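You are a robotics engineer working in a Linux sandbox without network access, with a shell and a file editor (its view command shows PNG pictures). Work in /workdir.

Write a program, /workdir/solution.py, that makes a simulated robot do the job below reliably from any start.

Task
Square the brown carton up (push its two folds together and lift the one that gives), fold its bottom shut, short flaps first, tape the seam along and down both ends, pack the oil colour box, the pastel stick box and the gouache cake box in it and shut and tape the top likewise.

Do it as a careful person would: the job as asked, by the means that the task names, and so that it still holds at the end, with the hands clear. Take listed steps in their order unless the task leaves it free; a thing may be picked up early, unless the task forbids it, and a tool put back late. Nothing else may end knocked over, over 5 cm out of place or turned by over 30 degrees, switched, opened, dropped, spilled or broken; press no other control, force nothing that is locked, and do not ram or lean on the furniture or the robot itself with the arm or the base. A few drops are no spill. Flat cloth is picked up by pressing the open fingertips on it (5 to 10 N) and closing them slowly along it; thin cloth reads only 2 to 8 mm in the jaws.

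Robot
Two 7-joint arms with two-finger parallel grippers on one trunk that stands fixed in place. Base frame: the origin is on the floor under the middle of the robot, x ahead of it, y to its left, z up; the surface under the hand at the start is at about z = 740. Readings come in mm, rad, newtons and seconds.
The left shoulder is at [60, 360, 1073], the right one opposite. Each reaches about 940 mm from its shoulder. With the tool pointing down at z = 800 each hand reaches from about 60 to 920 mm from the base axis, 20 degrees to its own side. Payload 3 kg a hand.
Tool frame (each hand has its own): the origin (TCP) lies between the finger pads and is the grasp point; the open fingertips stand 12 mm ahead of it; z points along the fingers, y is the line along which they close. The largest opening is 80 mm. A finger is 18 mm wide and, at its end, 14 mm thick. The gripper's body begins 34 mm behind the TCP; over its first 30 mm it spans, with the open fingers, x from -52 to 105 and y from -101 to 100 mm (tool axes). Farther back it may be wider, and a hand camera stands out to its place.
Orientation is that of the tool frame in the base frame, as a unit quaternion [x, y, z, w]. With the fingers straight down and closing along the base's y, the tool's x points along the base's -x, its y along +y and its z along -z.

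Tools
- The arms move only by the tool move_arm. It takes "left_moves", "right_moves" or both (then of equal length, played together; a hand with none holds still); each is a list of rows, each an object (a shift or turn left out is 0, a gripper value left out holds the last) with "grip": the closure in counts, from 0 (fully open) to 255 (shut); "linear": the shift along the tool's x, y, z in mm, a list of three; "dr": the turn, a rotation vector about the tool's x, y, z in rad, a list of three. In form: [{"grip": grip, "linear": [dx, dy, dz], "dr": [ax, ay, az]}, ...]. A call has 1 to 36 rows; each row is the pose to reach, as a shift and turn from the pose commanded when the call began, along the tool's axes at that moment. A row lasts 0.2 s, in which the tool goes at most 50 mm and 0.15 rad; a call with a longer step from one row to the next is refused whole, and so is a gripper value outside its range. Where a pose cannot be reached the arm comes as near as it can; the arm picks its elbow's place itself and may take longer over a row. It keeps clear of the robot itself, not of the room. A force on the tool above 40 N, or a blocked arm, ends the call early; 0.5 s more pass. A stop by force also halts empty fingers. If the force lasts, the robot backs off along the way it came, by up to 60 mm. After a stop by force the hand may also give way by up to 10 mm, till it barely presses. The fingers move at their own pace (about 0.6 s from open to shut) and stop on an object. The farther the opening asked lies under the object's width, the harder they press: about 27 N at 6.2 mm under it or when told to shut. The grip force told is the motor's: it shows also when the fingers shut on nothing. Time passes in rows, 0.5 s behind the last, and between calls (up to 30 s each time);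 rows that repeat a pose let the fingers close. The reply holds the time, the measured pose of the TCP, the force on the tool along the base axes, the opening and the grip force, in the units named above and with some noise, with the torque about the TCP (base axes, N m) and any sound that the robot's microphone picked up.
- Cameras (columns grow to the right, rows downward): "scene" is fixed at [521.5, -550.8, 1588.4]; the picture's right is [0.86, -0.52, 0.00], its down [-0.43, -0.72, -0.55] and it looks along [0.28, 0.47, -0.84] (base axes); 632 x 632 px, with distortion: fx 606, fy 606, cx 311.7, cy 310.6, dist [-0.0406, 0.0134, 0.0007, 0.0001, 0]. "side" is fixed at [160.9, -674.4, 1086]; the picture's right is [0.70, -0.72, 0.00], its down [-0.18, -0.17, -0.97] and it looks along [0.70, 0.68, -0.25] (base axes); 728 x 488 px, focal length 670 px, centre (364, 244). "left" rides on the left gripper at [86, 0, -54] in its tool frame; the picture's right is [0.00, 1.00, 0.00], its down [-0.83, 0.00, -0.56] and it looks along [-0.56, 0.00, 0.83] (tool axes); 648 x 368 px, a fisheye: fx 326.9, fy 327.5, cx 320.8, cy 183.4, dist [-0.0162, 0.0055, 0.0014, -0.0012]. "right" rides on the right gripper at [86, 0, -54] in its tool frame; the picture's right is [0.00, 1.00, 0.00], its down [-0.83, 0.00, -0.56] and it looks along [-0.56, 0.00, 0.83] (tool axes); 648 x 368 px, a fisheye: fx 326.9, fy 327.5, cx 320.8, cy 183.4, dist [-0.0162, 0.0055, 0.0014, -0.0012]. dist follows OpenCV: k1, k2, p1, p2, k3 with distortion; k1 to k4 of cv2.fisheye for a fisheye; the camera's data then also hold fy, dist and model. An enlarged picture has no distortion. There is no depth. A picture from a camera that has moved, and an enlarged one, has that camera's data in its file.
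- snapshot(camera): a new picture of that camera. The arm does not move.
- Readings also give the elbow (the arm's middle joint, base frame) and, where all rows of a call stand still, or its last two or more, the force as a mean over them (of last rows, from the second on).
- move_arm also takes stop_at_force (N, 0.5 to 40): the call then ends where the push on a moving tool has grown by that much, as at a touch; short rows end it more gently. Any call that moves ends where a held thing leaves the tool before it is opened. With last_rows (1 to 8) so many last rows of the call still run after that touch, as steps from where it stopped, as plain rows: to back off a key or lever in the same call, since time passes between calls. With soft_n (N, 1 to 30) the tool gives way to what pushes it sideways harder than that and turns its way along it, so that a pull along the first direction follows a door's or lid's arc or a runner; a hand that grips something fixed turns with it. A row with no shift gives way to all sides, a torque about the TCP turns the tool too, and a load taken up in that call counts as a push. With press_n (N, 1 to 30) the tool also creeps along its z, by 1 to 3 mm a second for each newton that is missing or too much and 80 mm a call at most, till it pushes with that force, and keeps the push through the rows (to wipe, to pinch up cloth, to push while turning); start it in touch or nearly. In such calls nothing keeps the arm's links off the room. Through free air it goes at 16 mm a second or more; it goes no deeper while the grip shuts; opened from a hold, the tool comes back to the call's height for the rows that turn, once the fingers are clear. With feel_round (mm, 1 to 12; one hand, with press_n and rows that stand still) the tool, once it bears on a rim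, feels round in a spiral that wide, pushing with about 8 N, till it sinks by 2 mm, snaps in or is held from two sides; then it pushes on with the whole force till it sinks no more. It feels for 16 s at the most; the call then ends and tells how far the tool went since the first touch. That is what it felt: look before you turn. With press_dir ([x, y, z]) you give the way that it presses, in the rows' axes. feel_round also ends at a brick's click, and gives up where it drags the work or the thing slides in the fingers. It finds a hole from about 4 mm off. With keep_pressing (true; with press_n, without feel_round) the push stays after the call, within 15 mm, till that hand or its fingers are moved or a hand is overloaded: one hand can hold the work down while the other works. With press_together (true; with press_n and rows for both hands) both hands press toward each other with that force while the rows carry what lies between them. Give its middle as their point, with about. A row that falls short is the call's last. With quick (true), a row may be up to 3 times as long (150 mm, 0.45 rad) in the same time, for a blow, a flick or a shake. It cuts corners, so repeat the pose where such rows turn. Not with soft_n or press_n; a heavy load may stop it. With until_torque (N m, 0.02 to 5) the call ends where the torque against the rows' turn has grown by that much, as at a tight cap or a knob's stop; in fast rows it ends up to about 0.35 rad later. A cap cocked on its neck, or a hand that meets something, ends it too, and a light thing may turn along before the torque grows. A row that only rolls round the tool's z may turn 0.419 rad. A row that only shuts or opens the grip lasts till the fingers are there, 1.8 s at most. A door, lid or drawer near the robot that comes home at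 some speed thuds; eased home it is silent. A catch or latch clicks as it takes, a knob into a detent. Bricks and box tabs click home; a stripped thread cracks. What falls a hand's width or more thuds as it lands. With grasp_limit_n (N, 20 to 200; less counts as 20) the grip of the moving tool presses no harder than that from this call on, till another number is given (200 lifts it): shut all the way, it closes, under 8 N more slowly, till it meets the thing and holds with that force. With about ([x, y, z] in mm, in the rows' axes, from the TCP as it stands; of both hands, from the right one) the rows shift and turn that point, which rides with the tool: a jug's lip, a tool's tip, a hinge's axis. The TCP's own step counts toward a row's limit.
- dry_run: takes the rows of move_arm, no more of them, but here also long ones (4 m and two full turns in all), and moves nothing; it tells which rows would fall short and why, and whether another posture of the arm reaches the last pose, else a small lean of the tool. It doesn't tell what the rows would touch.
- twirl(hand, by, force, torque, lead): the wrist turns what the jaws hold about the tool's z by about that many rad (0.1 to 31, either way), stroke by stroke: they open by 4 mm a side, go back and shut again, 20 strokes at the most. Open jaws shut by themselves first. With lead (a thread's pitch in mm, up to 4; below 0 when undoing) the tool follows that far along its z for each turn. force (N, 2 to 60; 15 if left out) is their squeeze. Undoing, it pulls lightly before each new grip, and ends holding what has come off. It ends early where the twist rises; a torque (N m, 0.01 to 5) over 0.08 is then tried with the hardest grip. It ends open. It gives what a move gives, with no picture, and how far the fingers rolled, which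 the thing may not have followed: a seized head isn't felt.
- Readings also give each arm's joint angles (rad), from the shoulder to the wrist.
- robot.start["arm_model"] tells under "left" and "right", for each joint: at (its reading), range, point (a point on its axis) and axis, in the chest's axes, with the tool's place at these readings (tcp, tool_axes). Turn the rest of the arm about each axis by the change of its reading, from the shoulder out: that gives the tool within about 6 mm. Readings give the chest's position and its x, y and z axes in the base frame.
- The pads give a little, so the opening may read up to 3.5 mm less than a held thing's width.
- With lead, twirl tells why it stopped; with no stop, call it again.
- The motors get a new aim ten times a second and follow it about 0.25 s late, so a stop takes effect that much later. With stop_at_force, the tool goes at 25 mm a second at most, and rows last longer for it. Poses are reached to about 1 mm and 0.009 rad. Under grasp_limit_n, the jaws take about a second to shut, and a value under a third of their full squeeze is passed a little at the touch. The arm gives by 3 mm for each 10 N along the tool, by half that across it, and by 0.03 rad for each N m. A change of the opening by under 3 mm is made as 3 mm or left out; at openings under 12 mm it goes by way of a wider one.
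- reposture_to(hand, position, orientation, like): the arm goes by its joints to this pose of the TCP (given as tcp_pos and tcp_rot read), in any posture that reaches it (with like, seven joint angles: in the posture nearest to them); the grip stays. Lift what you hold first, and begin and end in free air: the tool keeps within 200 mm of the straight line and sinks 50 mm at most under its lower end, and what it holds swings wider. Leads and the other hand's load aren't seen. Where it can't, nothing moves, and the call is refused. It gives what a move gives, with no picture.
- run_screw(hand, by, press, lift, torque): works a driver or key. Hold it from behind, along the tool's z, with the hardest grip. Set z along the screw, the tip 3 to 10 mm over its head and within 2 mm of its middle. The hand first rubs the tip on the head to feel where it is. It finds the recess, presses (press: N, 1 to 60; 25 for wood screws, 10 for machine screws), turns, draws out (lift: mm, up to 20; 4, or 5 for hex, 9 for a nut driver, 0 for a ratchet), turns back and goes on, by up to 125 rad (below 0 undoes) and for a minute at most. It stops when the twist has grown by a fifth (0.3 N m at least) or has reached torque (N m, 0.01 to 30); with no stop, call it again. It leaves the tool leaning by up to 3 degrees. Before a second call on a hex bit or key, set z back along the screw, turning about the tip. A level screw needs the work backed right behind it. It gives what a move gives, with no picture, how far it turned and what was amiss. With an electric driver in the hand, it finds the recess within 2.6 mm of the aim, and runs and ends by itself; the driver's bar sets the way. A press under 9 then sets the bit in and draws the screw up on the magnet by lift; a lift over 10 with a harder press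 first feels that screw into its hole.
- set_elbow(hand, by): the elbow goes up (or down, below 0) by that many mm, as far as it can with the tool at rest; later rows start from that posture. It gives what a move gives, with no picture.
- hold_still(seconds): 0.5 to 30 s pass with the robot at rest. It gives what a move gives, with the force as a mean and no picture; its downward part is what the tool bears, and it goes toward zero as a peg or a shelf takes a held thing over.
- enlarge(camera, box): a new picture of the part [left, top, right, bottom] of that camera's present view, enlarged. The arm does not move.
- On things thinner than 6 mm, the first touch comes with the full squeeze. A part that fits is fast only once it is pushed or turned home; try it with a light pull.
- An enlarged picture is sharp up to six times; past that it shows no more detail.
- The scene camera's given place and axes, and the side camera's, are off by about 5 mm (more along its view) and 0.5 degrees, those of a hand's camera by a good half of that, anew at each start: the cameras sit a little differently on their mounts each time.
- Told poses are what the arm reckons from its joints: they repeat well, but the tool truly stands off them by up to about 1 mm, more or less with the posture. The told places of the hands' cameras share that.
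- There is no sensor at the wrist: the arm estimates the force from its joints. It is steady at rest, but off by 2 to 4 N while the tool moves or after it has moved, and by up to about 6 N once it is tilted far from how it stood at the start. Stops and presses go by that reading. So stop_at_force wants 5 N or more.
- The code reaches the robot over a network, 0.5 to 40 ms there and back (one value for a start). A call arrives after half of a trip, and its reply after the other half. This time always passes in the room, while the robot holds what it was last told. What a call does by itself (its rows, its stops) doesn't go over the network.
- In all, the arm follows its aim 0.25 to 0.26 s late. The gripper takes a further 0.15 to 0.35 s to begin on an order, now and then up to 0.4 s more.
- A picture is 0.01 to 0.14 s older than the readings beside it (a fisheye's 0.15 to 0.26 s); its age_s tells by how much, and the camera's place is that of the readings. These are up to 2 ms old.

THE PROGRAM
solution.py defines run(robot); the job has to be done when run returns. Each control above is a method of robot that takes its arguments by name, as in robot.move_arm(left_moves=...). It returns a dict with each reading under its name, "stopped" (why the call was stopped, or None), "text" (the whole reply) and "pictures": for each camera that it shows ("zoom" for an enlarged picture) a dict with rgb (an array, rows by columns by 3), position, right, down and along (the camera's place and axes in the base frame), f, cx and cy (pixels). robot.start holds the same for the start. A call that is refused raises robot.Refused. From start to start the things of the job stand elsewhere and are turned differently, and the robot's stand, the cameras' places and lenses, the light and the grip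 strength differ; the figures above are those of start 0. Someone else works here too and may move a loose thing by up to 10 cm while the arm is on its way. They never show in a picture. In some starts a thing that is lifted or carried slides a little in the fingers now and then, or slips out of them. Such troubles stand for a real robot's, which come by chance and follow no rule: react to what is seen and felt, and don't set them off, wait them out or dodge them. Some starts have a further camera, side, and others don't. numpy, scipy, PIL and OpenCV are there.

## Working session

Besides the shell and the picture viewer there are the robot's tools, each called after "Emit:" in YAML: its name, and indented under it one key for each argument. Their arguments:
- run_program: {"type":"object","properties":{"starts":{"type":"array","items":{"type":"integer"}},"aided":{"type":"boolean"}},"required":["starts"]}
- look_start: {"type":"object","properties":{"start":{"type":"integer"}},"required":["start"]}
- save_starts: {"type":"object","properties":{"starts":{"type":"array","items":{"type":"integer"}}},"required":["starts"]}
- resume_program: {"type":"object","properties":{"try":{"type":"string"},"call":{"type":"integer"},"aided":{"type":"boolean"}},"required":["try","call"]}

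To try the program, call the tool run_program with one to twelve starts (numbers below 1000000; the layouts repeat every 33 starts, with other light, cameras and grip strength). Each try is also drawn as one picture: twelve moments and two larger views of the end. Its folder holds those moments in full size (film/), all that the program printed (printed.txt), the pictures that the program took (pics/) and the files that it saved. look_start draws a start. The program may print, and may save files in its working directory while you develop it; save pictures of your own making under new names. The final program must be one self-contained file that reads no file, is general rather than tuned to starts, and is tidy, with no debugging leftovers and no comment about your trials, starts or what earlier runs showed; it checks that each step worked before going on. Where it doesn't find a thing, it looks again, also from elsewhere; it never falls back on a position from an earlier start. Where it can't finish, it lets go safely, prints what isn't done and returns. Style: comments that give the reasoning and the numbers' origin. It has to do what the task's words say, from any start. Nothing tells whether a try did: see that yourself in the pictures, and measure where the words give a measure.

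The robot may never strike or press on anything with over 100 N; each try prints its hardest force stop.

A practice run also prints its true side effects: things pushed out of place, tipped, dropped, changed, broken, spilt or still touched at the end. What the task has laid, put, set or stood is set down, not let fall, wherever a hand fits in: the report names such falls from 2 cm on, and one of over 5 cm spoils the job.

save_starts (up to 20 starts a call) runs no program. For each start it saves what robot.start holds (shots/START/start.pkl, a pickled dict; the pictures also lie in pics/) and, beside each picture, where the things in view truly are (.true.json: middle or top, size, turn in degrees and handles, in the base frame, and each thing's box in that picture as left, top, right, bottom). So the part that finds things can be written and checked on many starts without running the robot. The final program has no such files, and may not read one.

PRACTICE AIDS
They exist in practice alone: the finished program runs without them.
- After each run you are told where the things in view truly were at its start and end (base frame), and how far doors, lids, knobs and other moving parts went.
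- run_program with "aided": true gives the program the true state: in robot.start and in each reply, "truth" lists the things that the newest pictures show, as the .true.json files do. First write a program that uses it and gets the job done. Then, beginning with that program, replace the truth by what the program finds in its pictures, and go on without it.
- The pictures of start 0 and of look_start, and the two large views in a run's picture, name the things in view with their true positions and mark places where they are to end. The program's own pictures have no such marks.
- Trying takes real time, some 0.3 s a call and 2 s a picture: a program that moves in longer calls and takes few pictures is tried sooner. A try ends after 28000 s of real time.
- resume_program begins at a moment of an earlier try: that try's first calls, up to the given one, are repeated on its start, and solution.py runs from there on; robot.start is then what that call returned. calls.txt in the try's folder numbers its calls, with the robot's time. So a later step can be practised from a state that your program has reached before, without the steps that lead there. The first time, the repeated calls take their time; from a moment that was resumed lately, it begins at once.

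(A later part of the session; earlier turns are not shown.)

View /workdir/tmp/e1.png

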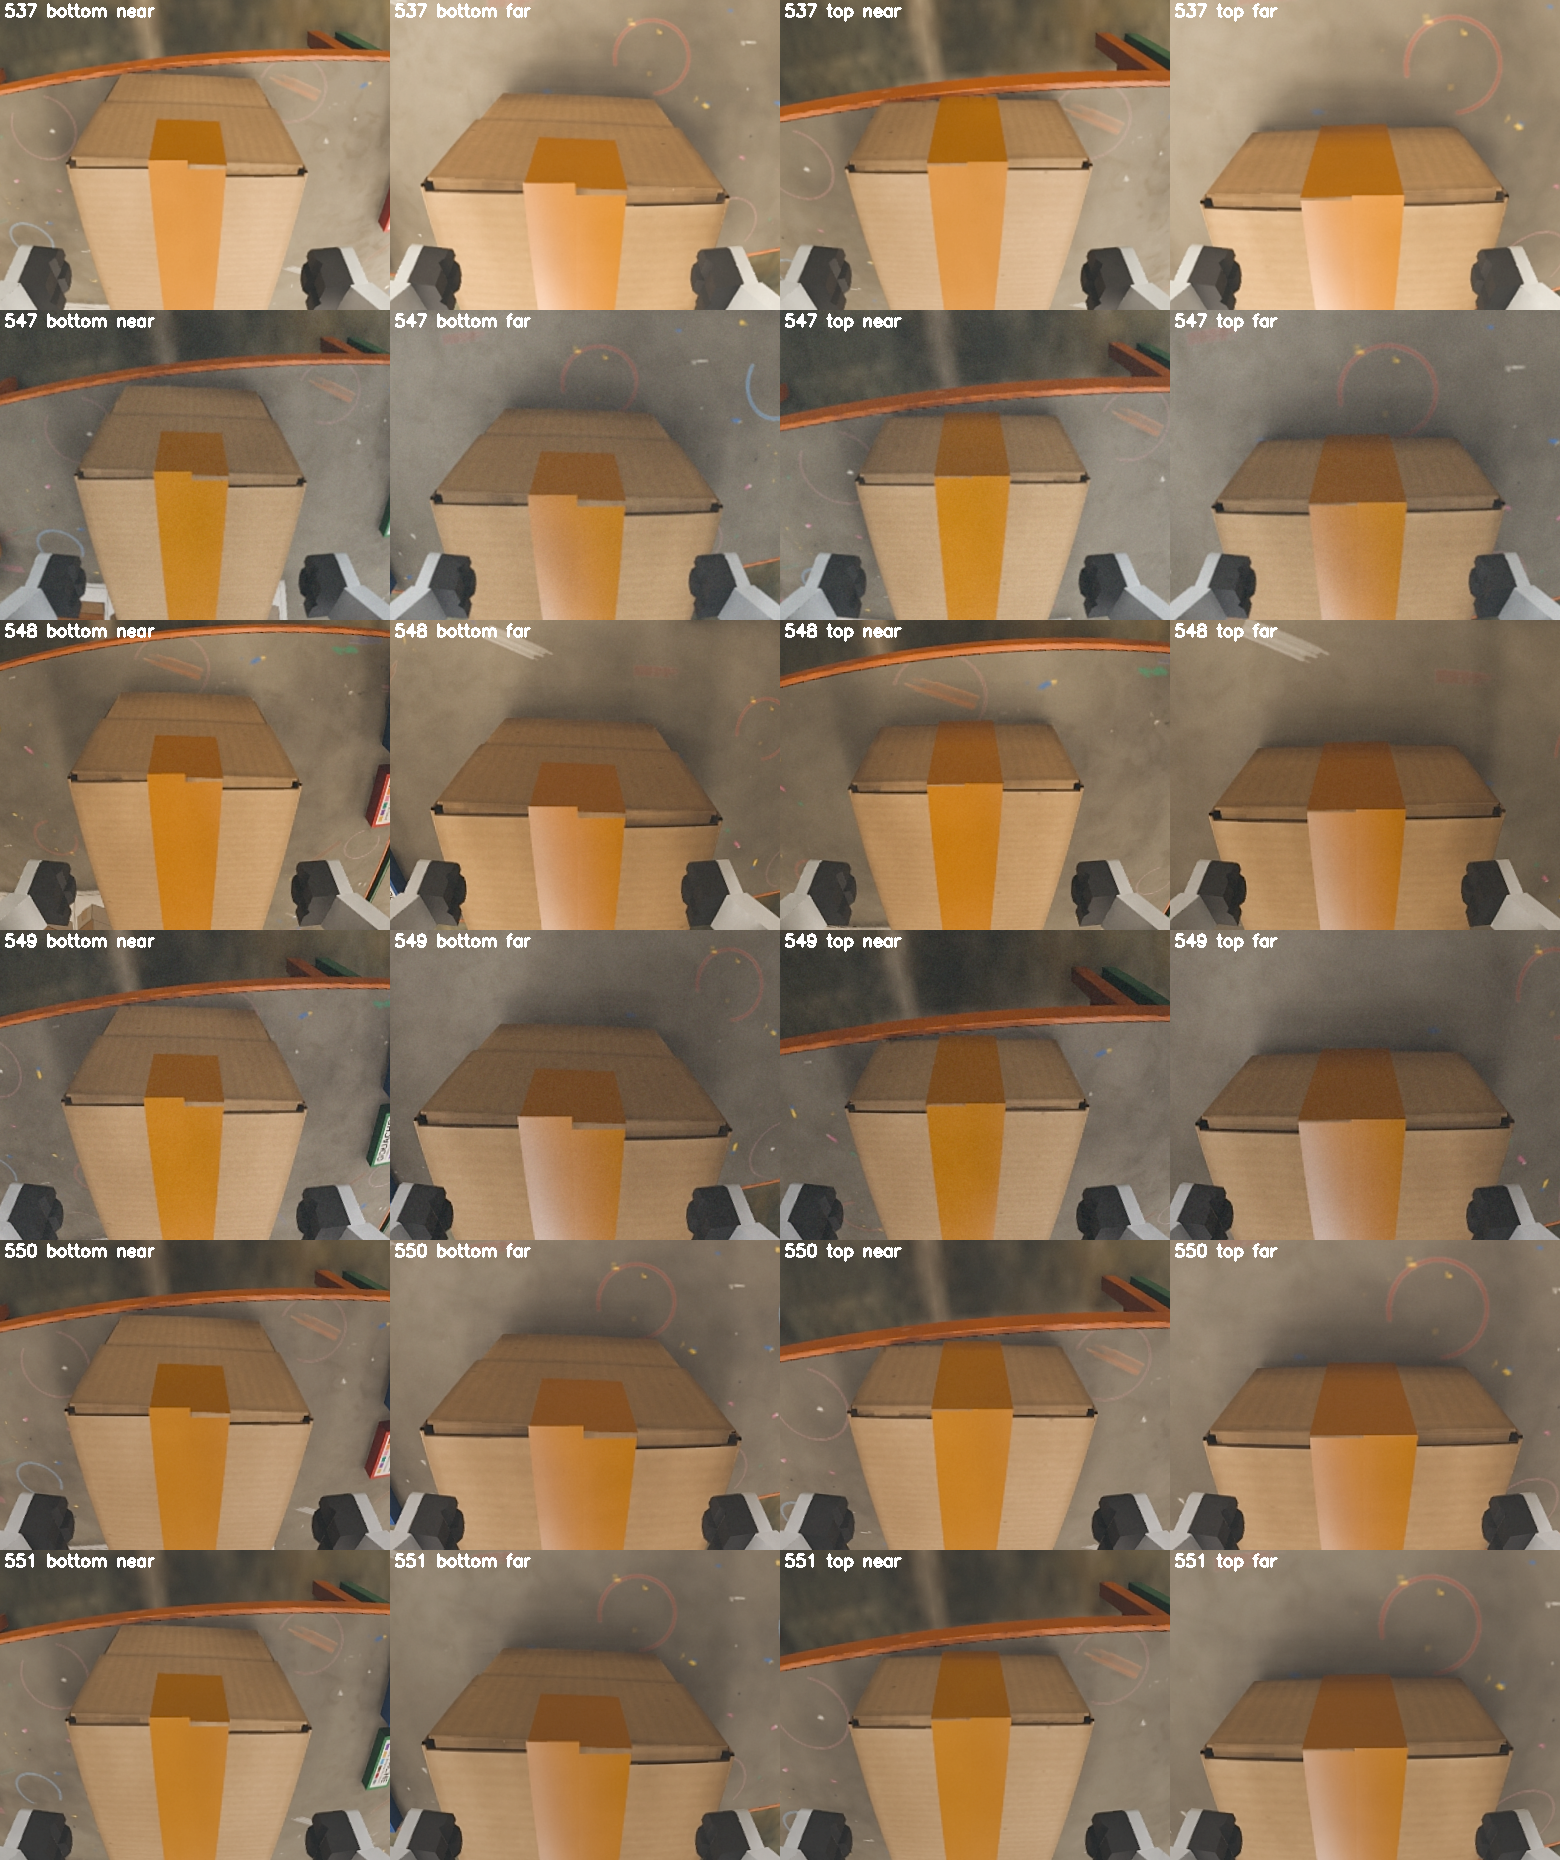

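View /workdir/tmp/e2.png

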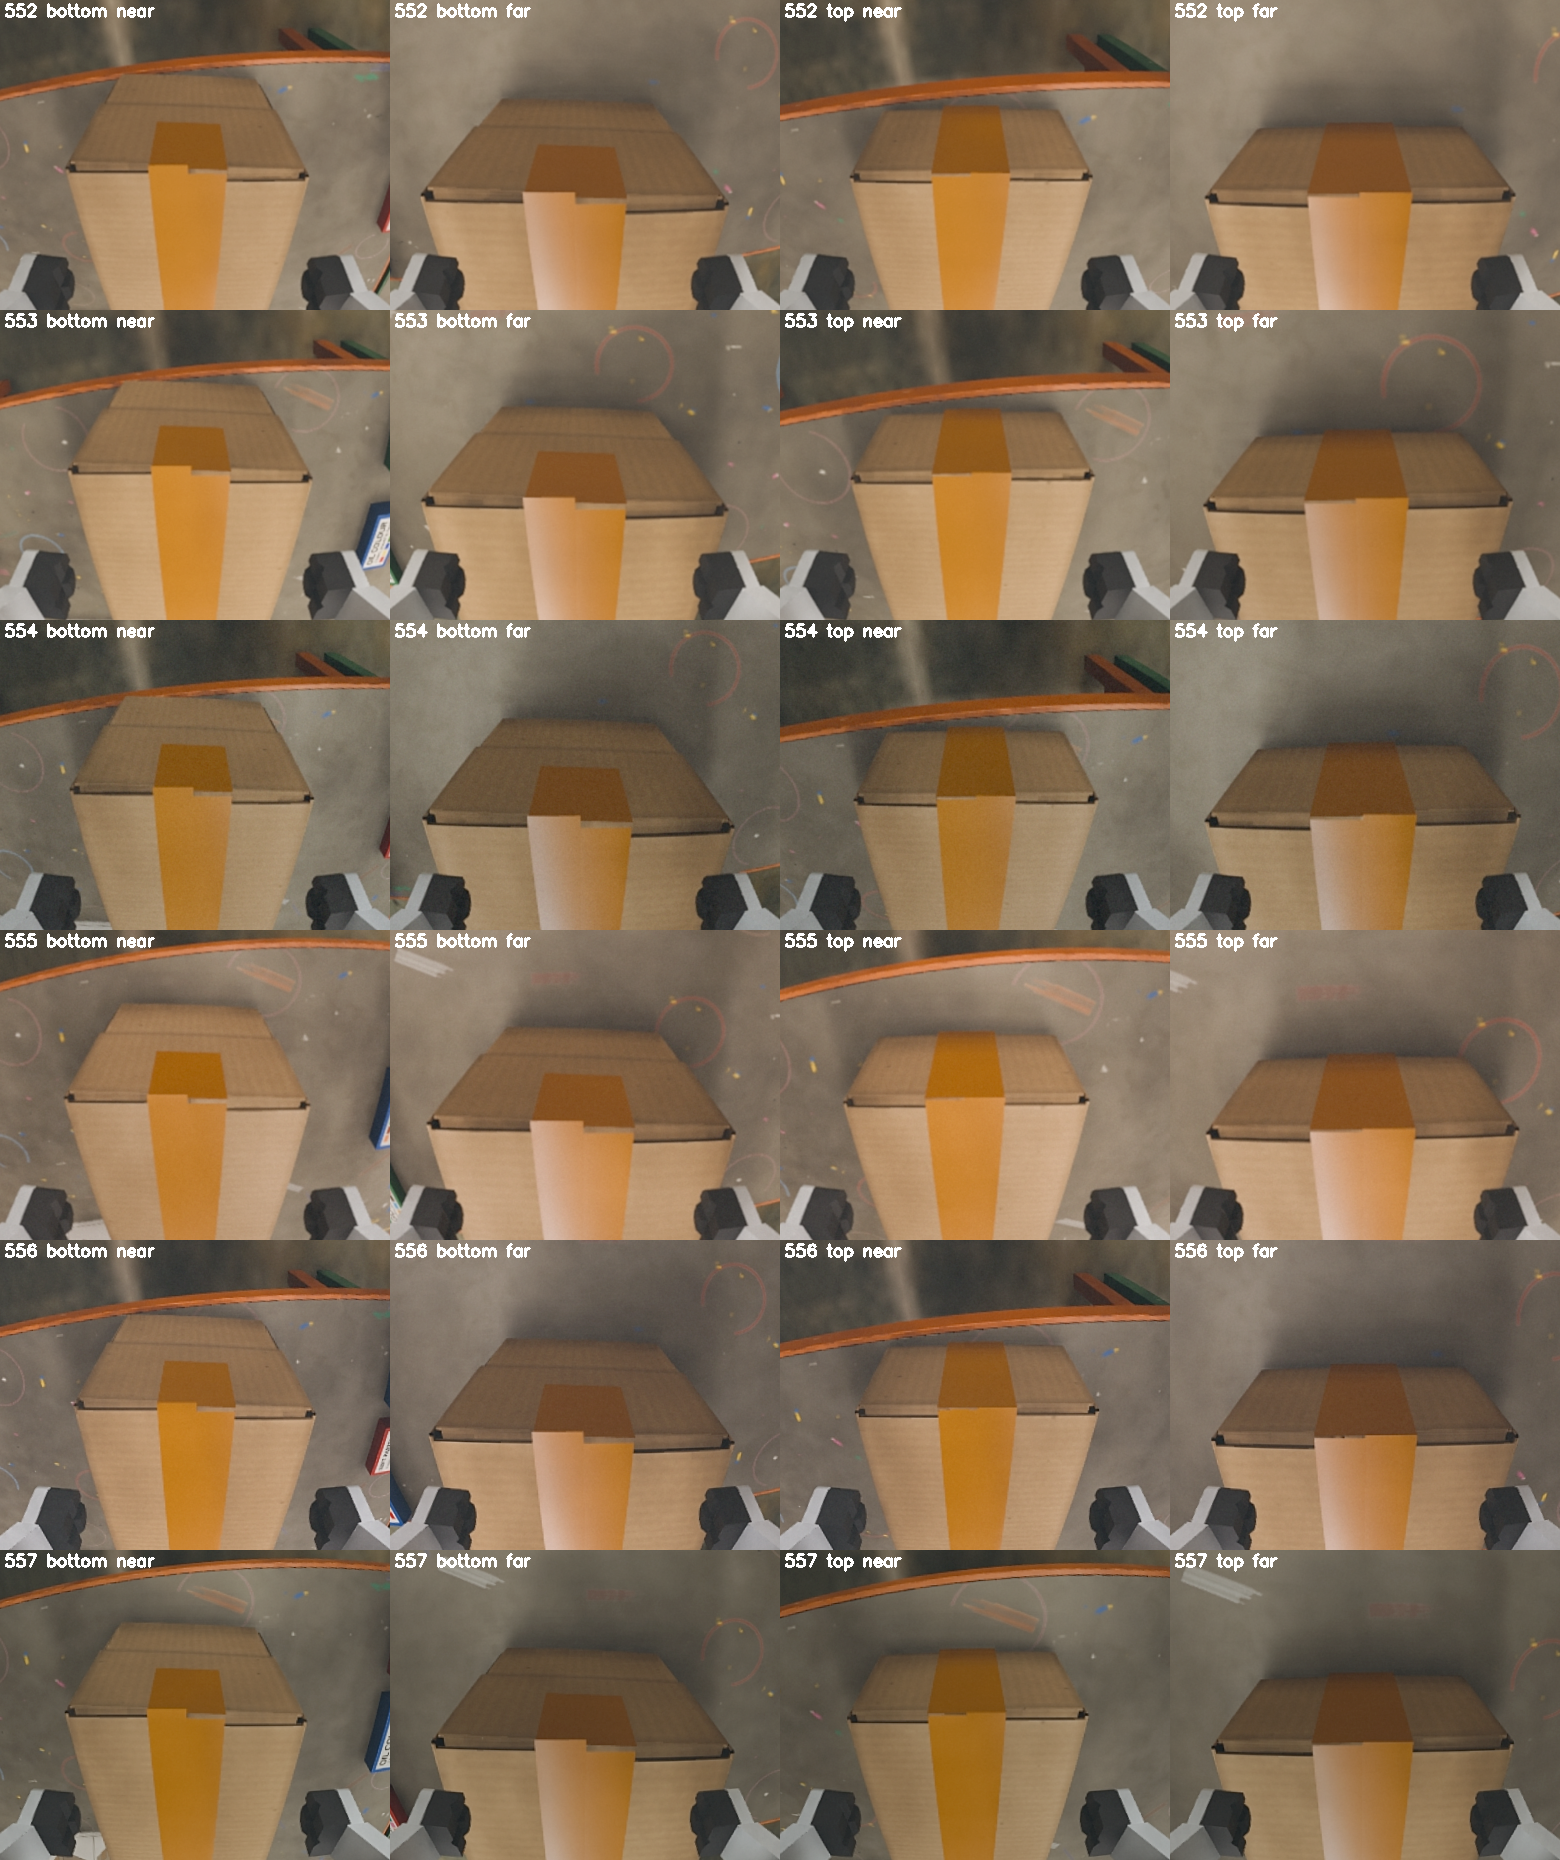

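```bash
cd /workdir && cmp solution.py tmp/final_099.py && echo same && python3 -m py_compile solution.py && echo compiles && wc -l solution.py && grep -nE "open\(|pickle|np\.load|imread|imwrite|truth|\.save\(" solution.py | head
```

```text
same
compiles
1907 solution.py
1550:        def in_the_open(heading, share=0.0):
1563:                    way += [in_the_open(goal, share) for share in np.linspace(0.1, 1, 10)] if tip else [
```

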